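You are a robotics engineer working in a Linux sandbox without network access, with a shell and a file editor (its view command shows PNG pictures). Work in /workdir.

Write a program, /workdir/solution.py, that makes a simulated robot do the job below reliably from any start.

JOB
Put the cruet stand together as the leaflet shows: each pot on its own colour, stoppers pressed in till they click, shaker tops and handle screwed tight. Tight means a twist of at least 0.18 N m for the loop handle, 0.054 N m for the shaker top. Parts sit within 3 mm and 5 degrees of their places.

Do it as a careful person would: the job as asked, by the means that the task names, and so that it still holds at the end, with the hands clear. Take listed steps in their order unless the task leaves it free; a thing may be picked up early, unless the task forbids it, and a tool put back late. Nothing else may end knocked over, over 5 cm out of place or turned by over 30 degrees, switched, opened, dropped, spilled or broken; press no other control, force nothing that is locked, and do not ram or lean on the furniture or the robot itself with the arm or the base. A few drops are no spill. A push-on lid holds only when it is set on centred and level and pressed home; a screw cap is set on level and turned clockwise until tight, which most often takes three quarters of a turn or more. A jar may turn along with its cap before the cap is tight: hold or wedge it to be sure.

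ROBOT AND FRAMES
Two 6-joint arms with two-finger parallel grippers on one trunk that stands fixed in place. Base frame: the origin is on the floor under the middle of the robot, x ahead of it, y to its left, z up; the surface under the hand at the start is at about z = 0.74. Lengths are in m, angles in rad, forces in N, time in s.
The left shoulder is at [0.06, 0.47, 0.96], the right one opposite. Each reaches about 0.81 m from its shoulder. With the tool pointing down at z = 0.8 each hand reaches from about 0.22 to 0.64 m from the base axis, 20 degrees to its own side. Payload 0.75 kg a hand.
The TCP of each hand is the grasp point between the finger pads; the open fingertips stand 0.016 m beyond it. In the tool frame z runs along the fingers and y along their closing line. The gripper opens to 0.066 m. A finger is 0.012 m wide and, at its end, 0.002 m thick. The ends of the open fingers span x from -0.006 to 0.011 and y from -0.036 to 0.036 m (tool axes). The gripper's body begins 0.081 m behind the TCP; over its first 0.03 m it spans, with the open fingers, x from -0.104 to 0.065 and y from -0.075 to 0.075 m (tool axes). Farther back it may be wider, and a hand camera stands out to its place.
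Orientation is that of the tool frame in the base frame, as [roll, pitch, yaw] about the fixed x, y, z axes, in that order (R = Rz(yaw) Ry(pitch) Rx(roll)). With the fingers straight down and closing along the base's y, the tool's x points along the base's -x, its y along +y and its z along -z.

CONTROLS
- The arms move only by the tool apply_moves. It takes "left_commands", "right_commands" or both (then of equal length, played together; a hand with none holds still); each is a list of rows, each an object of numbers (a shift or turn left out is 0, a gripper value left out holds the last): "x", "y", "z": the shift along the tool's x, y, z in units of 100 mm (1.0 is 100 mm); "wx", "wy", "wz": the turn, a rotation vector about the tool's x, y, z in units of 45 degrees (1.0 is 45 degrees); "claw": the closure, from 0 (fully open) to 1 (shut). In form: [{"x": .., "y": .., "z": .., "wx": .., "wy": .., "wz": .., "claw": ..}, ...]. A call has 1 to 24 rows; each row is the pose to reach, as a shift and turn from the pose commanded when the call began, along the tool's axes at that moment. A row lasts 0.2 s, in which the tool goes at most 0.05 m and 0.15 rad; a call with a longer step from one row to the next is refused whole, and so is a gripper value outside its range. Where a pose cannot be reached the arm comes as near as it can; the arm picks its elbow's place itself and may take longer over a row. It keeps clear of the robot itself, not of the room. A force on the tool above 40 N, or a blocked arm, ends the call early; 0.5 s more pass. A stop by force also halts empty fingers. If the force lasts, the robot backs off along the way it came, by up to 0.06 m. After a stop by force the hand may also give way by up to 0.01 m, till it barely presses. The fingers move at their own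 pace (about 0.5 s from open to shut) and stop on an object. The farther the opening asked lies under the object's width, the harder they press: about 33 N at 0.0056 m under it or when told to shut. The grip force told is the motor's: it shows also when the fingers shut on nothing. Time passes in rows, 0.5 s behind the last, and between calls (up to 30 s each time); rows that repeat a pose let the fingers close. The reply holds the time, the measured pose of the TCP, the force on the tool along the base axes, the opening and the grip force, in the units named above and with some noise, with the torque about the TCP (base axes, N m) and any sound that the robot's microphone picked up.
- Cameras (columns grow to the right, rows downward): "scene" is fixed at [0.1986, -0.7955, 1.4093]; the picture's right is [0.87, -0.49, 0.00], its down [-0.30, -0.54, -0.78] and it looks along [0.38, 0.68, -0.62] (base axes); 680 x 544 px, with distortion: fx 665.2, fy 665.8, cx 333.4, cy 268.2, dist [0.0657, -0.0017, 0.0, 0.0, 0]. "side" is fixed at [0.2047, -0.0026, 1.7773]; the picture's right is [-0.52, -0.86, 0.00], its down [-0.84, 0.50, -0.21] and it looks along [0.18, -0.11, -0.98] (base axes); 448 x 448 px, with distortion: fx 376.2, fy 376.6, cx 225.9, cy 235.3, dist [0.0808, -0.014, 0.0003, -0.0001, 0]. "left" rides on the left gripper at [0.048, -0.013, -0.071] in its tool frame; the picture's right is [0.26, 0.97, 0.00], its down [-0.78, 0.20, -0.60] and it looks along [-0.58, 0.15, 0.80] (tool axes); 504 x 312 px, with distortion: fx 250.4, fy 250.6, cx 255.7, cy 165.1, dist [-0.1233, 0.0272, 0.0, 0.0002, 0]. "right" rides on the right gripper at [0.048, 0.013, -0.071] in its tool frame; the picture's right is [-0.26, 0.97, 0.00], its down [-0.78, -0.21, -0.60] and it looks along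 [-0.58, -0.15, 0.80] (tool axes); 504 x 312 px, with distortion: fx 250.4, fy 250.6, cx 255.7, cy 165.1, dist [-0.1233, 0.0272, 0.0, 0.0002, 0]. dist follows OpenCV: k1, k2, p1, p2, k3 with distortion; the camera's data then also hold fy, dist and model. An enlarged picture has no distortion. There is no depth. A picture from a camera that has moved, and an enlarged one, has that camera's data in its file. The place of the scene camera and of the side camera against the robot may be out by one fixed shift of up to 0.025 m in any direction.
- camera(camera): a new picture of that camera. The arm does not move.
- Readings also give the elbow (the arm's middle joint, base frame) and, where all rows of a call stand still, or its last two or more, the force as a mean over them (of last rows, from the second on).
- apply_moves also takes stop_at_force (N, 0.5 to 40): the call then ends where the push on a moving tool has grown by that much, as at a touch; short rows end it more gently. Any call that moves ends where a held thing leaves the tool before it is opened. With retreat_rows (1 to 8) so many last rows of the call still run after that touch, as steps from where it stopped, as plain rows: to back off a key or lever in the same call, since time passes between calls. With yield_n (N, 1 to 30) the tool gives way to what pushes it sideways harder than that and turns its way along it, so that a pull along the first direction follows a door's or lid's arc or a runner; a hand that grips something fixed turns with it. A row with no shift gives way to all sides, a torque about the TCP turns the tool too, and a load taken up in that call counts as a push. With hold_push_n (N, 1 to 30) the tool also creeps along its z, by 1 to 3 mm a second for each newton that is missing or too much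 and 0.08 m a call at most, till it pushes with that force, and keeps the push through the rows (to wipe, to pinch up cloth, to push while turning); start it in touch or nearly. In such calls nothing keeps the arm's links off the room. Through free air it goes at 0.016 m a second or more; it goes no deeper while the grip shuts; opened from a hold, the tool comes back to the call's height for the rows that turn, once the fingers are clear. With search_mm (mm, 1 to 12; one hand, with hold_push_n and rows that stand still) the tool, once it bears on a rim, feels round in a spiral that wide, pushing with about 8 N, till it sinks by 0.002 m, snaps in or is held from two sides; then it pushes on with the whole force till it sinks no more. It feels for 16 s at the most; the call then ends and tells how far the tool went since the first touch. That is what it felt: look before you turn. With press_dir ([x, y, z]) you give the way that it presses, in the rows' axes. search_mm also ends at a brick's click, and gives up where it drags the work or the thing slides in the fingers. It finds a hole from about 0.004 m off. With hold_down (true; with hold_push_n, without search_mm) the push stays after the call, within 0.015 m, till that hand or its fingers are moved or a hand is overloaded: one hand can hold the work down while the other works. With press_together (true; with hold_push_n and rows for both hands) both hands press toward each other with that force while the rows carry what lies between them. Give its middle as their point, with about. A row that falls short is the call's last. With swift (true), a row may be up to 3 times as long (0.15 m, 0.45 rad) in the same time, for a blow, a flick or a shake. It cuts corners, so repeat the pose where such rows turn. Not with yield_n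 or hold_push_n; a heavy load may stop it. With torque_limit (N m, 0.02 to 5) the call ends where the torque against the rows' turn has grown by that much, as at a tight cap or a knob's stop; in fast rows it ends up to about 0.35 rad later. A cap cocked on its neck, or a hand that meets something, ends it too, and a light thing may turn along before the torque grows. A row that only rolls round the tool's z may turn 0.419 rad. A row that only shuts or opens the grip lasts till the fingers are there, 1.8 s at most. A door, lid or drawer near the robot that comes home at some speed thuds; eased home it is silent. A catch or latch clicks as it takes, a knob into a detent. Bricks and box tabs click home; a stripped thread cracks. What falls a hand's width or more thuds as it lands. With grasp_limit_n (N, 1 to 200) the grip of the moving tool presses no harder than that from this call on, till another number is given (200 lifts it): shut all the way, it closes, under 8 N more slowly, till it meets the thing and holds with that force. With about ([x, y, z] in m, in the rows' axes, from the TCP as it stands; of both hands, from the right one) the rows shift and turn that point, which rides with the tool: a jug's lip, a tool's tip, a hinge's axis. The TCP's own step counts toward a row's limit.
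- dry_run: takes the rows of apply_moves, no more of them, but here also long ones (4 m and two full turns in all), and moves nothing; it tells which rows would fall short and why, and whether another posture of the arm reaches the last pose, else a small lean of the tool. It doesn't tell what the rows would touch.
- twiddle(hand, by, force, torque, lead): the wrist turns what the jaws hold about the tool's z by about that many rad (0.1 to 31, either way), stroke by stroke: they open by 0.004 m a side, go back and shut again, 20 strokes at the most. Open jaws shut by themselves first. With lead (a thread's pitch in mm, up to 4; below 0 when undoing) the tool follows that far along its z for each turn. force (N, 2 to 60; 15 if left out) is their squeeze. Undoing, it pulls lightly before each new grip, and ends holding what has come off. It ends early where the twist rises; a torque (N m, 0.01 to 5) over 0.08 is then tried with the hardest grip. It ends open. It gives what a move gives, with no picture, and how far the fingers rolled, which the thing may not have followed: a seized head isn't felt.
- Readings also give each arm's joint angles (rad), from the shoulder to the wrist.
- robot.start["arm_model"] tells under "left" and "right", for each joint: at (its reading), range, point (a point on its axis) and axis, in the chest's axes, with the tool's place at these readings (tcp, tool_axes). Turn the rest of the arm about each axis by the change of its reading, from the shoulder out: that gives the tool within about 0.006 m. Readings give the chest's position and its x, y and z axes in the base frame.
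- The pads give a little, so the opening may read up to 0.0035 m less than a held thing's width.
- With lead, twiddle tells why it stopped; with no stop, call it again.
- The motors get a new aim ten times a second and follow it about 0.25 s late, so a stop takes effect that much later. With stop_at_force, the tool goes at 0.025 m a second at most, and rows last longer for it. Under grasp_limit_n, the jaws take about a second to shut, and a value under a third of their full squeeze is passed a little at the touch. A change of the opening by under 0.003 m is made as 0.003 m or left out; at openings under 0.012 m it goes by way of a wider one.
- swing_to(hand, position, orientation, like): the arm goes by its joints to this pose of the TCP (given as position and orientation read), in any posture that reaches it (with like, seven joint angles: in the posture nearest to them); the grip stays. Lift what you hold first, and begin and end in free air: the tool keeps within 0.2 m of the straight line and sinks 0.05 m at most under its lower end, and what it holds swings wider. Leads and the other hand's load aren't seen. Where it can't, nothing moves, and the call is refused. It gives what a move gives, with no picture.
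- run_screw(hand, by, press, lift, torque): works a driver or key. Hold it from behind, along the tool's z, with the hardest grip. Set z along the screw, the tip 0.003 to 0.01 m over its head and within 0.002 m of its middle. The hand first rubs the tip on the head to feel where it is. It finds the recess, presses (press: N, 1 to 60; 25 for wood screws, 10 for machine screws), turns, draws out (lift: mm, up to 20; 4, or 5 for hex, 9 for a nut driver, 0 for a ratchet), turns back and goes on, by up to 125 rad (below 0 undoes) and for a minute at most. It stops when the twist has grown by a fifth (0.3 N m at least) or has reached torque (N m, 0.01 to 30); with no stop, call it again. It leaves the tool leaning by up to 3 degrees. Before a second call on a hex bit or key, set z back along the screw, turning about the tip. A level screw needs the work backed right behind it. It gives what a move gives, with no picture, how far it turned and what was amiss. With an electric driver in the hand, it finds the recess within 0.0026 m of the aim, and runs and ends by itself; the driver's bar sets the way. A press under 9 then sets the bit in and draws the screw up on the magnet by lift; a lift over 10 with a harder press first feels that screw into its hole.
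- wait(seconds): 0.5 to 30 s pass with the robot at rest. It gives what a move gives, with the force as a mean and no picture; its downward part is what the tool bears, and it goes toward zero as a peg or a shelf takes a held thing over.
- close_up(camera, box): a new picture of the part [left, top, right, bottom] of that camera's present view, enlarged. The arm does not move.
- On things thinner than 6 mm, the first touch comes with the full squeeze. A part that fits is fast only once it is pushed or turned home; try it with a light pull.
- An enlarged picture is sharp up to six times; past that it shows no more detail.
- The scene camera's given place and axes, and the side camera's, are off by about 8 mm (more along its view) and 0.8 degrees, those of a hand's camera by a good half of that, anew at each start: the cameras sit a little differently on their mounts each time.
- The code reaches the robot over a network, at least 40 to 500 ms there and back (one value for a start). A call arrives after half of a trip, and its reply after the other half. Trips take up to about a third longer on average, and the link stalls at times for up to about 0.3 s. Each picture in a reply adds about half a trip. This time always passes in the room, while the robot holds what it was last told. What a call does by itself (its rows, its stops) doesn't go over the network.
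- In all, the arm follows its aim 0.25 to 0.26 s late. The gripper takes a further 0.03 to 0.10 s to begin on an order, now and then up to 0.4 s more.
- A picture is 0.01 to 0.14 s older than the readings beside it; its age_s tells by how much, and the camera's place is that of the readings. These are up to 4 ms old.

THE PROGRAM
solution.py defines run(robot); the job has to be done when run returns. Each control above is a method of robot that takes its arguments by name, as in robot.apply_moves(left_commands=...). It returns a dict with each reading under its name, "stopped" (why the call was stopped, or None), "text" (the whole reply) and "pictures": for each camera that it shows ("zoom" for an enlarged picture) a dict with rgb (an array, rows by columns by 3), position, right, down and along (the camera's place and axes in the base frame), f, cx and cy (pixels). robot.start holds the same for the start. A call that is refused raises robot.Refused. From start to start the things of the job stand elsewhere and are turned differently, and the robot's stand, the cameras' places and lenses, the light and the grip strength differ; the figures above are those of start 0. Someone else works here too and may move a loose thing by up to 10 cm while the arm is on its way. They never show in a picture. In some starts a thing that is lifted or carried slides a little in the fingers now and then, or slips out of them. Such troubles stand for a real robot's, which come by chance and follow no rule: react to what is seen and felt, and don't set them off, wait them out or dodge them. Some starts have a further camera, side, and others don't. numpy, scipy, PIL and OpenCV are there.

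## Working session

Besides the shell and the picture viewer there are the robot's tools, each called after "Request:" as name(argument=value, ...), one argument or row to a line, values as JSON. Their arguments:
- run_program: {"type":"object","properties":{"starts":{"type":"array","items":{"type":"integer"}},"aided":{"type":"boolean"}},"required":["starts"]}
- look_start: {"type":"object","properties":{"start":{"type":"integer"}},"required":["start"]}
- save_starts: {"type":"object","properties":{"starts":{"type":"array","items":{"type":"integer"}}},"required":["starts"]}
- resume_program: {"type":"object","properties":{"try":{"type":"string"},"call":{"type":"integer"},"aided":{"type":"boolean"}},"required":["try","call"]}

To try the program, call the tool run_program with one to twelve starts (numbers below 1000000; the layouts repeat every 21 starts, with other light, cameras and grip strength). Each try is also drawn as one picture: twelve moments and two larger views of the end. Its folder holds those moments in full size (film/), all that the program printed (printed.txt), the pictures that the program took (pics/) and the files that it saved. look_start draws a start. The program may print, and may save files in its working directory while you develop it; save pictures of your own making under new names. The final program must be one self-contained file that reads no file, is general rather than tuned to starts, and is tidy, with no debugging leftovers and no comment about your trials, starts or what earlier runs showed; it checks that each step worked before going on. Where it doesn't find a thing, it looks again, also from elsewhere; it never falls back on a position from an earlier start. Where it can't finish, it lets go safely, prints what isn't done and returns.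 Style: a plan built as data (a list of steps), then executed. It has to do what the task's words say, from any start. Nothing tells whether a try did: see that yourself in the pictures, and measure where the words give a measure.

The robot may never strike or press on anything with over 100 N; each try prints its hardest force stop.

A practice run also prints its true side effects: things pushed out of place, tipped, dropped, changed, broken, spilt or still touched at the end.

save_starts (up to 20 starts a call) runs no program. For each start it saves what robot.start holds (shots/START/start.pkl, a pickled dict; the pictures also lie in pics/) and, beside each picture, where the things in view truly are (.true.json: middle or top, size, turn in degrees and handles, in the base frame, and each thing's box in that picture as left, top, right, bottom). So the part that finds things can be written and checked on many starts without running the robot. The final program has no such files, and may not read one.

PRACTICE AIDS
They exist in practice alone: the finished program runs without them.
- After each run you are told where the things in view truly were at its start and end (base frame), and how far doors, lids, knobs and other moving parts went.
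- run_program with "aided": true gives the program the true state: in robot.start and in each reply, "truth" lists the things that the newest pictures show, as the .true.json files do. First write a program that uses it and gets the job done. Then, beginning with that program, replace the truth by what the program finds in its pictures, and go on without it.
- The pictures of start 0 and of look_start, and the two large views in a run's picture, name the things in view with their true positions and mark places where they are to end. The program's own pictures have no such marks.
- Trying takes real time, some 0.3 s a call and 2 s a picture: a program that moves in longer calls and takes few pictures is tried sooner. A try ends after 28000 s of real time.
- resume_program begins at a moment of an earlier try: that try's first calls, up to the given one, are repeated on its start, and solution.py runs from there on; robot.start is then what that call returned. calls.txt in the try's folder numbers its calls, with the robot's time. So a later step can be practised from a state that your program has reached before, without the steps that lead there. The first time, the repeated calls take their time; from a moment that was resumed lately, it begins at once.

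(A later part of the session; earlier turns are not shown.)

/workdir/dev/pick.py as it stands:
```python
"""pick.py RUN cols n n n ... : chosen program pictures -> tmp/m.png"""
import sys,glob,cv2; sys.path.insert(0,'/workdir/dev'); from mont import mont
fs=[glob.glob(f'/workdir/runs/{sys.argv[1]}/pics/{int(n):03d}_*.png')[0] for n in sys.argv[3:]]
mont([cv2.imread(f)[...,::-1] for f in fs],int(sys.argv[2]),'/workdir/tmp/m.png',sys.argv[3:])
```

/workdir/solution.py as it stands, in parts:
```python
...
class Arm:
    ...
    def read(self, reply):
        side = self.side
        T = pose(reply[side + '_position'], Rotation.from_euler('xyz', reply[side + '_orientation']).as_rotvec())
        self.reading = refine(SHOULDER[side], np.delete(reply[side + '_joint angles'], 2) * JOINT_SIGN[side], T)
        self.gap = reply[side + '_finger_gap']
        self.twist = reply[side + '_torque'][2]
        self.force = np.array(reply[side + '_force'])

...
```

View /workdir/tmp/ends49.png

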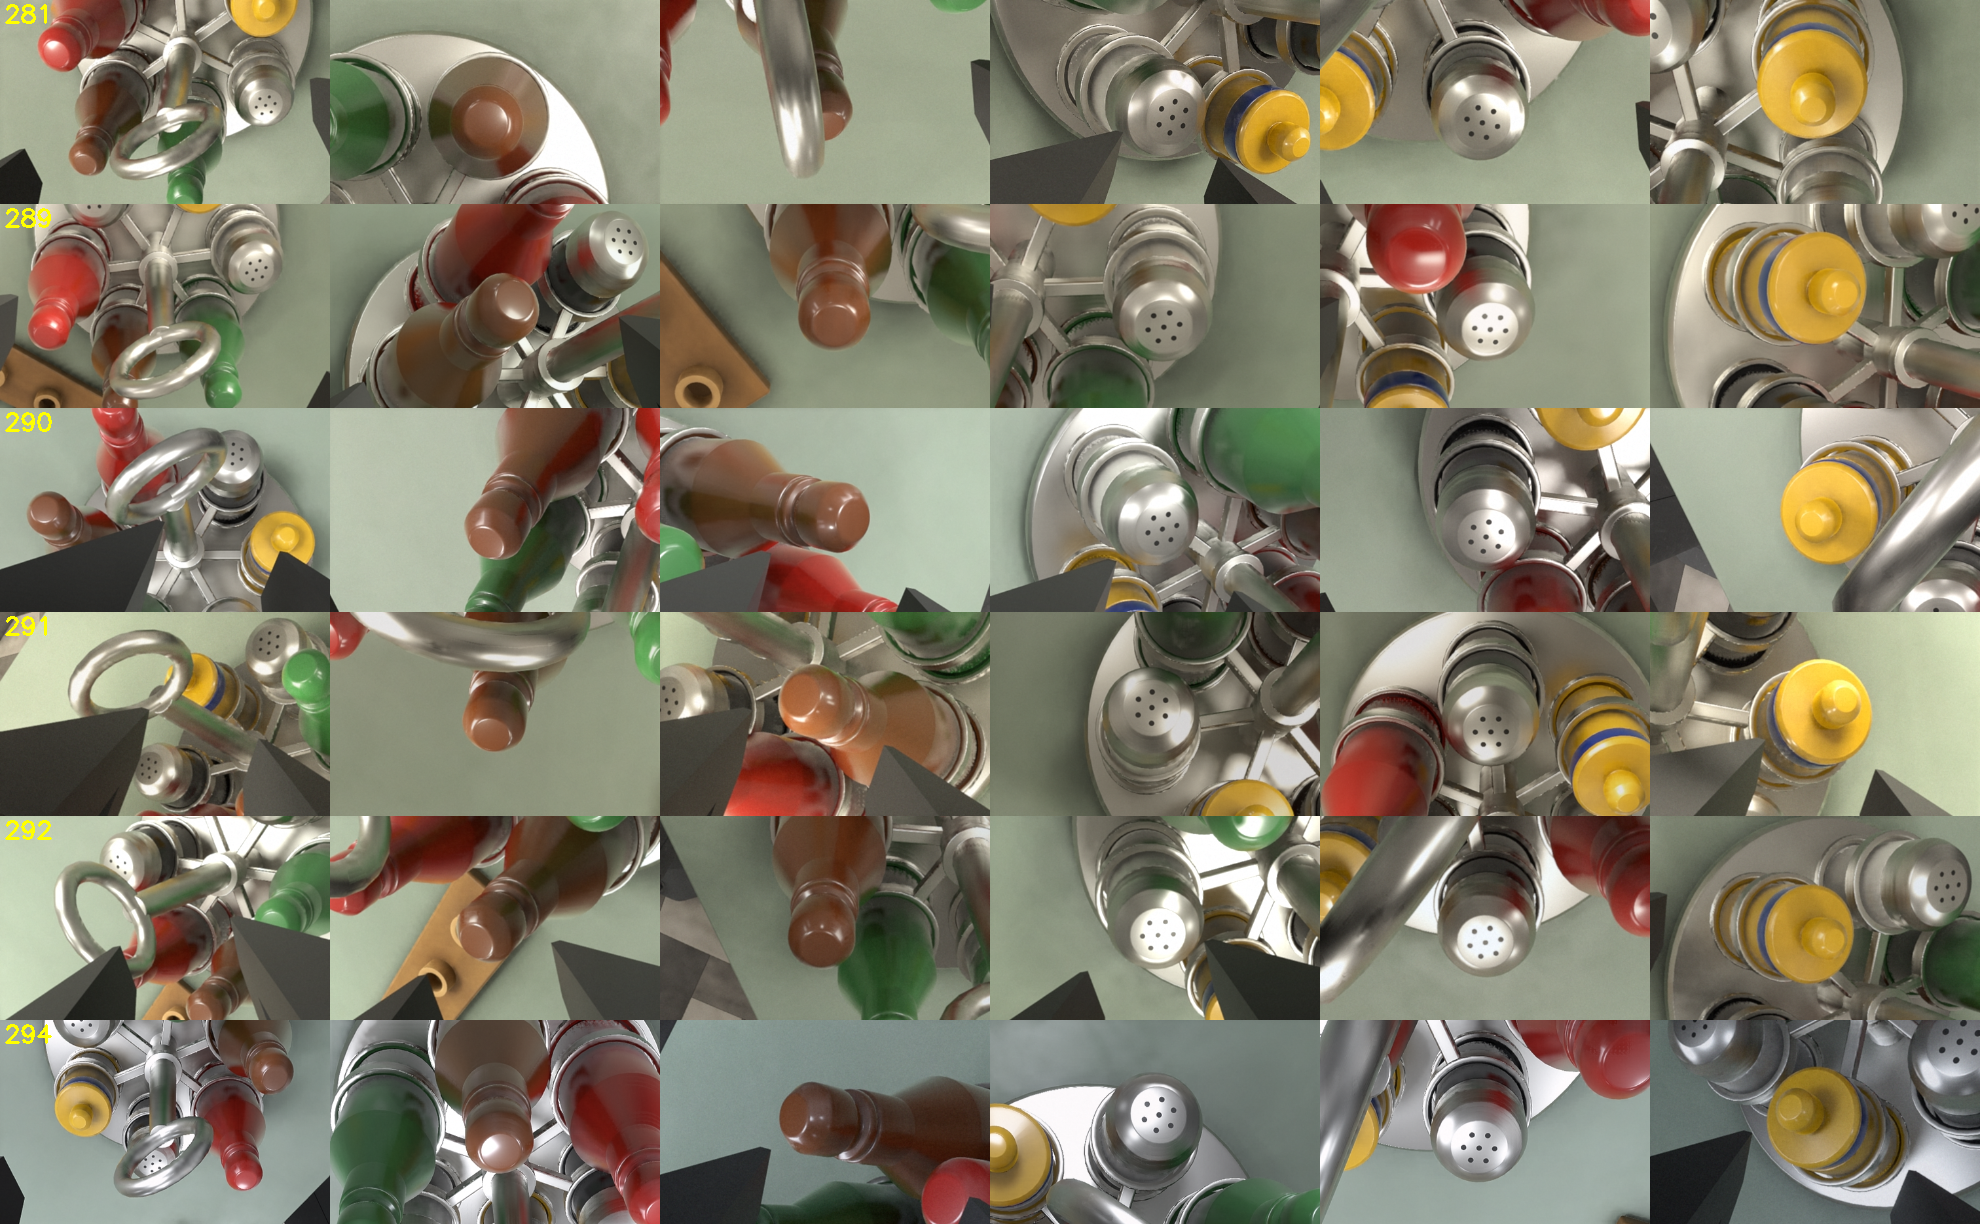

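```bash
cd /workdir; python3 dev/pick.py 049_start290 4 1030 1032 1045 1055 1058 1063 1065 1071 1163 1165 1175 1190; cp tmp/m.png tmp/m290.png
python3 - <<'E'
import glob,re
for d in ['048_start275','048_start276','048_start278','048_start279','049_start290']:
    fs=sorted(glob.glob(f'runs/{d}/pics/*.png'),key=lambda f:int(f.split('/')[-1].split('_')[0]))
    ns=[(int(f.split('/')[-1].split('_')[0]),f.split('_')[-1][0]) for f in fs]
    w=[n for n,k in ns if k!='z' and n>110]
    print(d,[ (a,b) for a,b in zip(w,w[1:]) if b-a<9])
E
```

```text
048_start275 [(148, 155), (155, 162), (172, 177), (177, 184), (227, 234), (234, 240)]
048_start276 [(241, 247), (247, 255), (270, 276), (276, 284), (338, 343)]
048_start278 [(195, 202), (202, 210), (227, 234), (234, 240), (649, 654)]
048_start279 [(138, 145), (145, 153), (200, 208), (208, 214), (292, 298), (298, 305), (613, 619), (619, 626), (987, 994), (994, 1000)]
049_start290 [(138, 145), (145, 153), (185, 191), (222, 227), (227, 234), (1065, 1071), (1071, 1077), (1077, 1083), (1083, 1090), (1090, 1097), (1097, 1103), (1103, 1109), (1109, 1115), (1115, 1120), (1120, 1128), (1128, 1133), (1133, 1139), (1139, 1145), (1145, 1153), (1153, 1159), (1159, 1165)]
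```

View /workdir/tmp/m290.png

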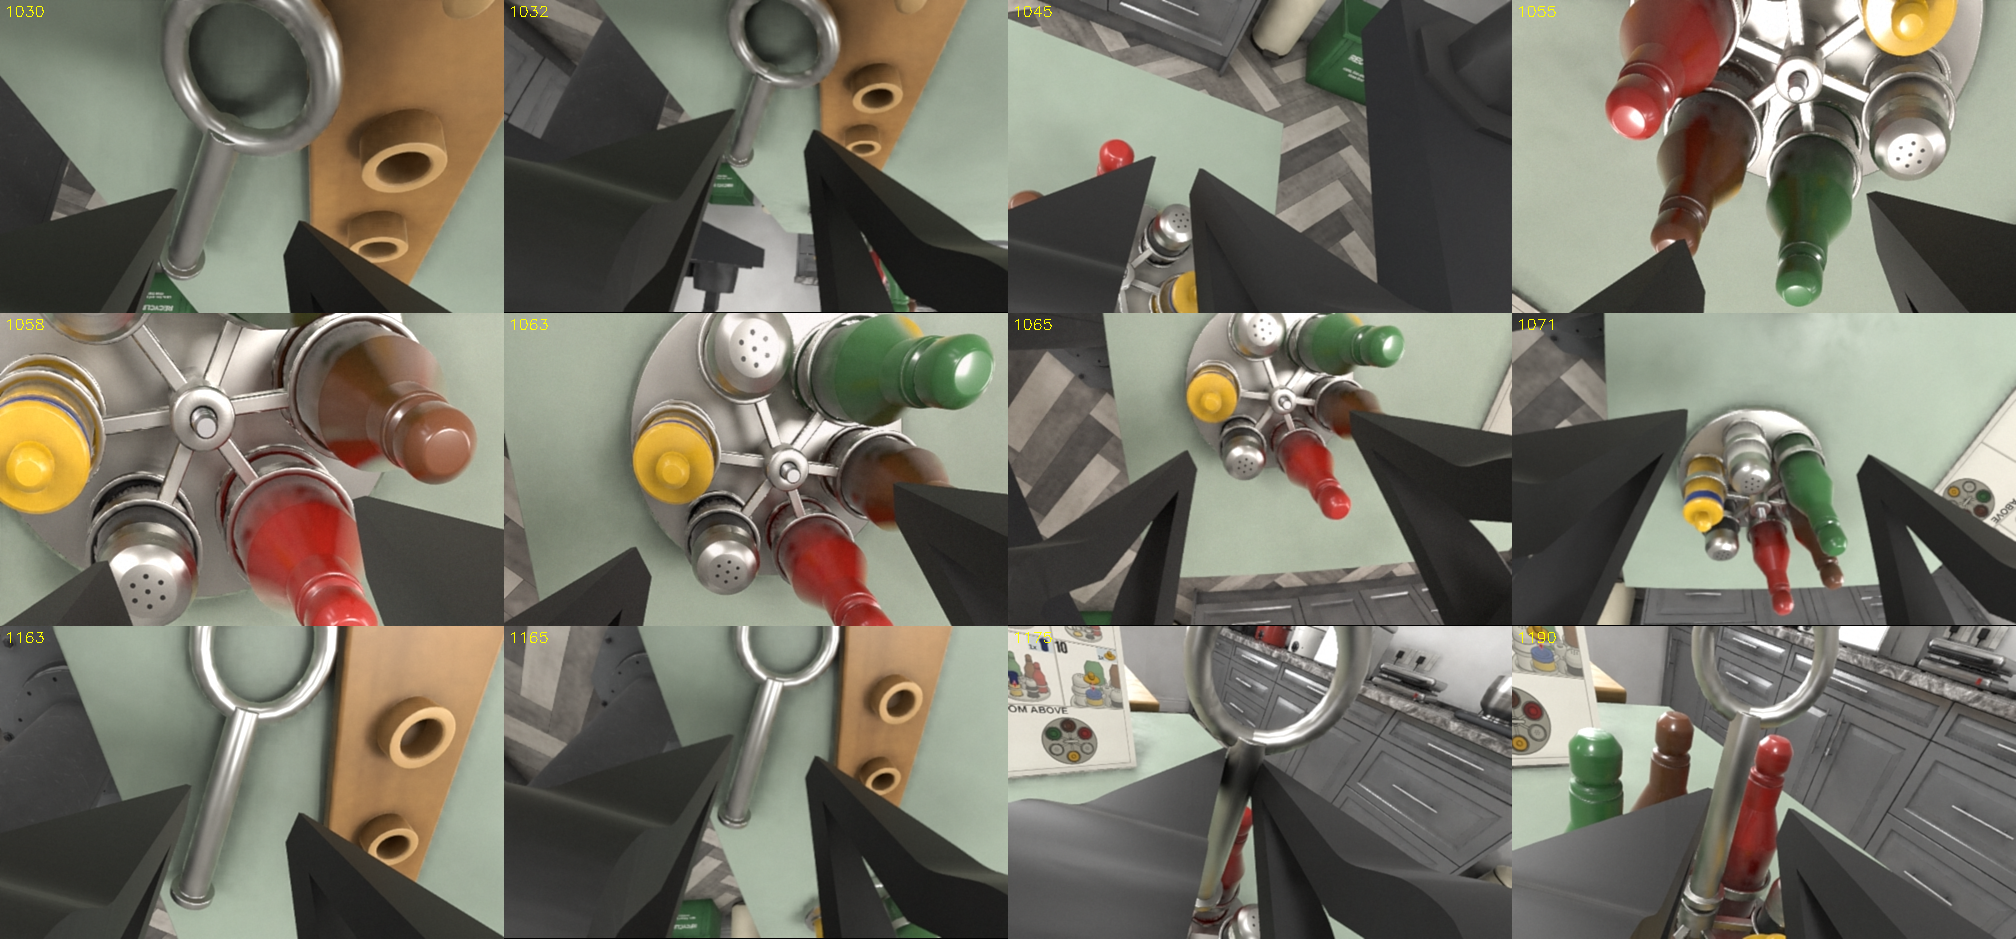

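```bash
cd /workdir; python3 - <<'E'
import glob,cv2,numpy as np
rows=[]
for d,n in [('048_start276',338),('048_start278',649),('048_start279',292),('048_start279',613),('048_start279',987),('049_start290',222),('048_start275',227)]:
    fs=sorted(glob.glob(f'runs/{d}/pics/*.png'),key=lambda f:int(f.split('/')[-1].split('_')[0]))
    k=[i for i,f in enumerate(fs) if int(f.split('/')[-1].split('_')[0])==n][0]; ims=[]
    for f in fs[k-5:k+2]:
        im=cv2.resize(cv2.imread(f),(280,173)); cv2.putText(im,d[-3:]+':'+f.split('/')[-1].split('_')[0],(4,18),0,.6,(0,255,255),2); ims.append(im)
    rows.append(np.hstack(ims))
cv2.imwrite('tmp/m.png',np.vstack(rows))
E
cmp solution.py tmp/final_048.py && cmp solution.py runs/049_start294/solution.py && echo "solution.py is the tested file"; grep -n -E "open\(|pickle|log\(|# dev|truth|import " solution.py; grep -n -i -E "#.*(trial|start [0-9]|earlier run|debug)" solution.py
```

```text
solution.py is the tested file
7:import collections
8:import copy
9:import functools
11:import cv2
12:import numpy as np
13:from scipy import ndimage
14:from scipy.spatial import ConvexHull
15:from scipy.spatial.transform import Rotation
591:            return cv2.transform(np.log(cv2.GaussianBlur(self.rgb.astype(np.float32), (0, 0), 0.6) + 20), mix)
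597:        soft = np.log(cv2.GaussianBlur(self.rgb.astype(np.float32), (0, 0), self.focal[0] / 160) + 12)
813:            steps = np.round(4 * np.log(points[:, 2].clip(6 * MM) + 0.012))
```

View /workdir/tmp/m.png

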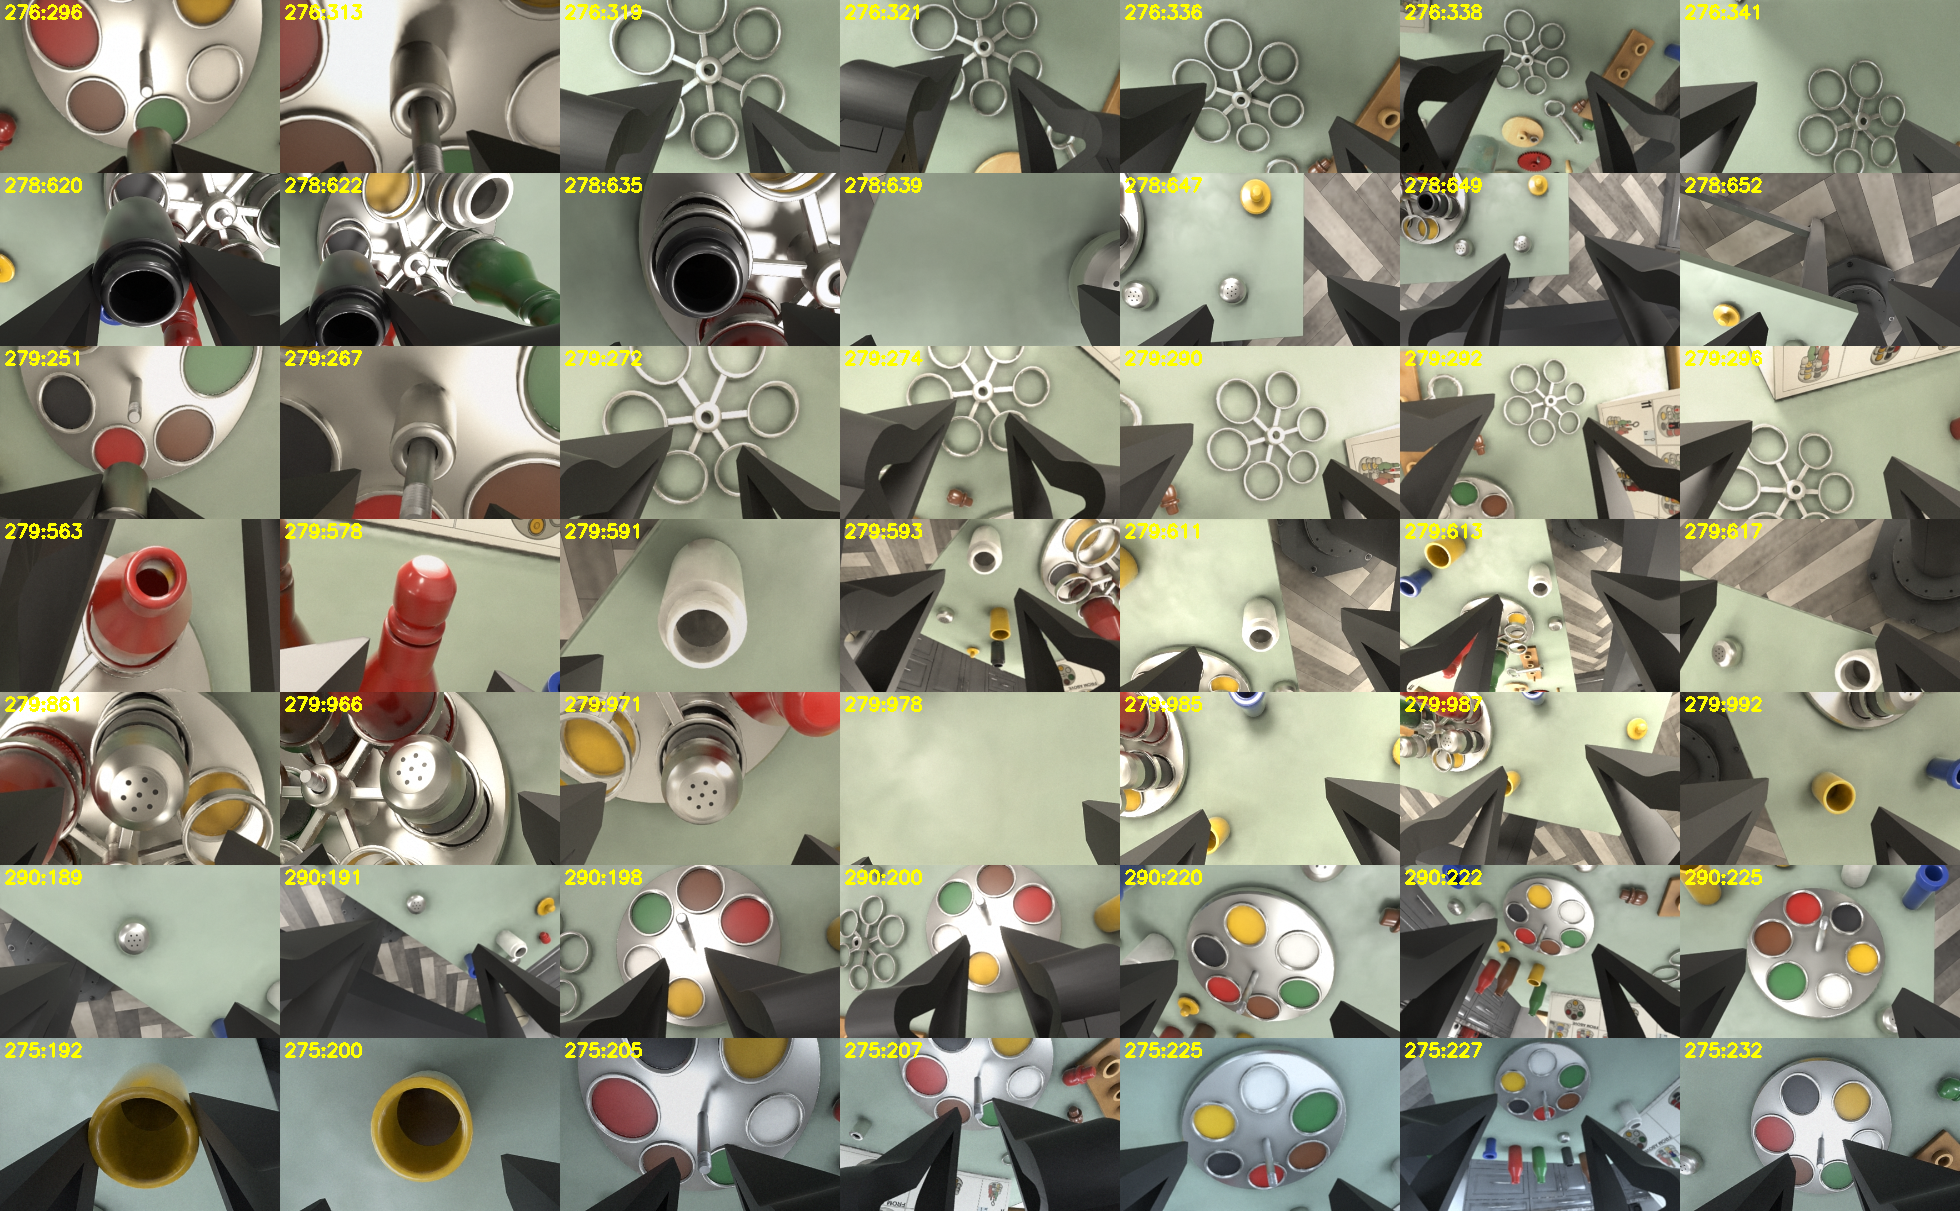

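```bash
cd /workdir && cmp solution.py tmp/final_048.py && echo identical && wc -l solution.py && python -c "import ast;ast.parse(open('solution.py').read());print('parses')" && grep -nE "open\(|pickle|np\.load|imread|imwrite|\.save\(|truth" solution.py | head
```

```text
identical
2457 solution.py
parses
```

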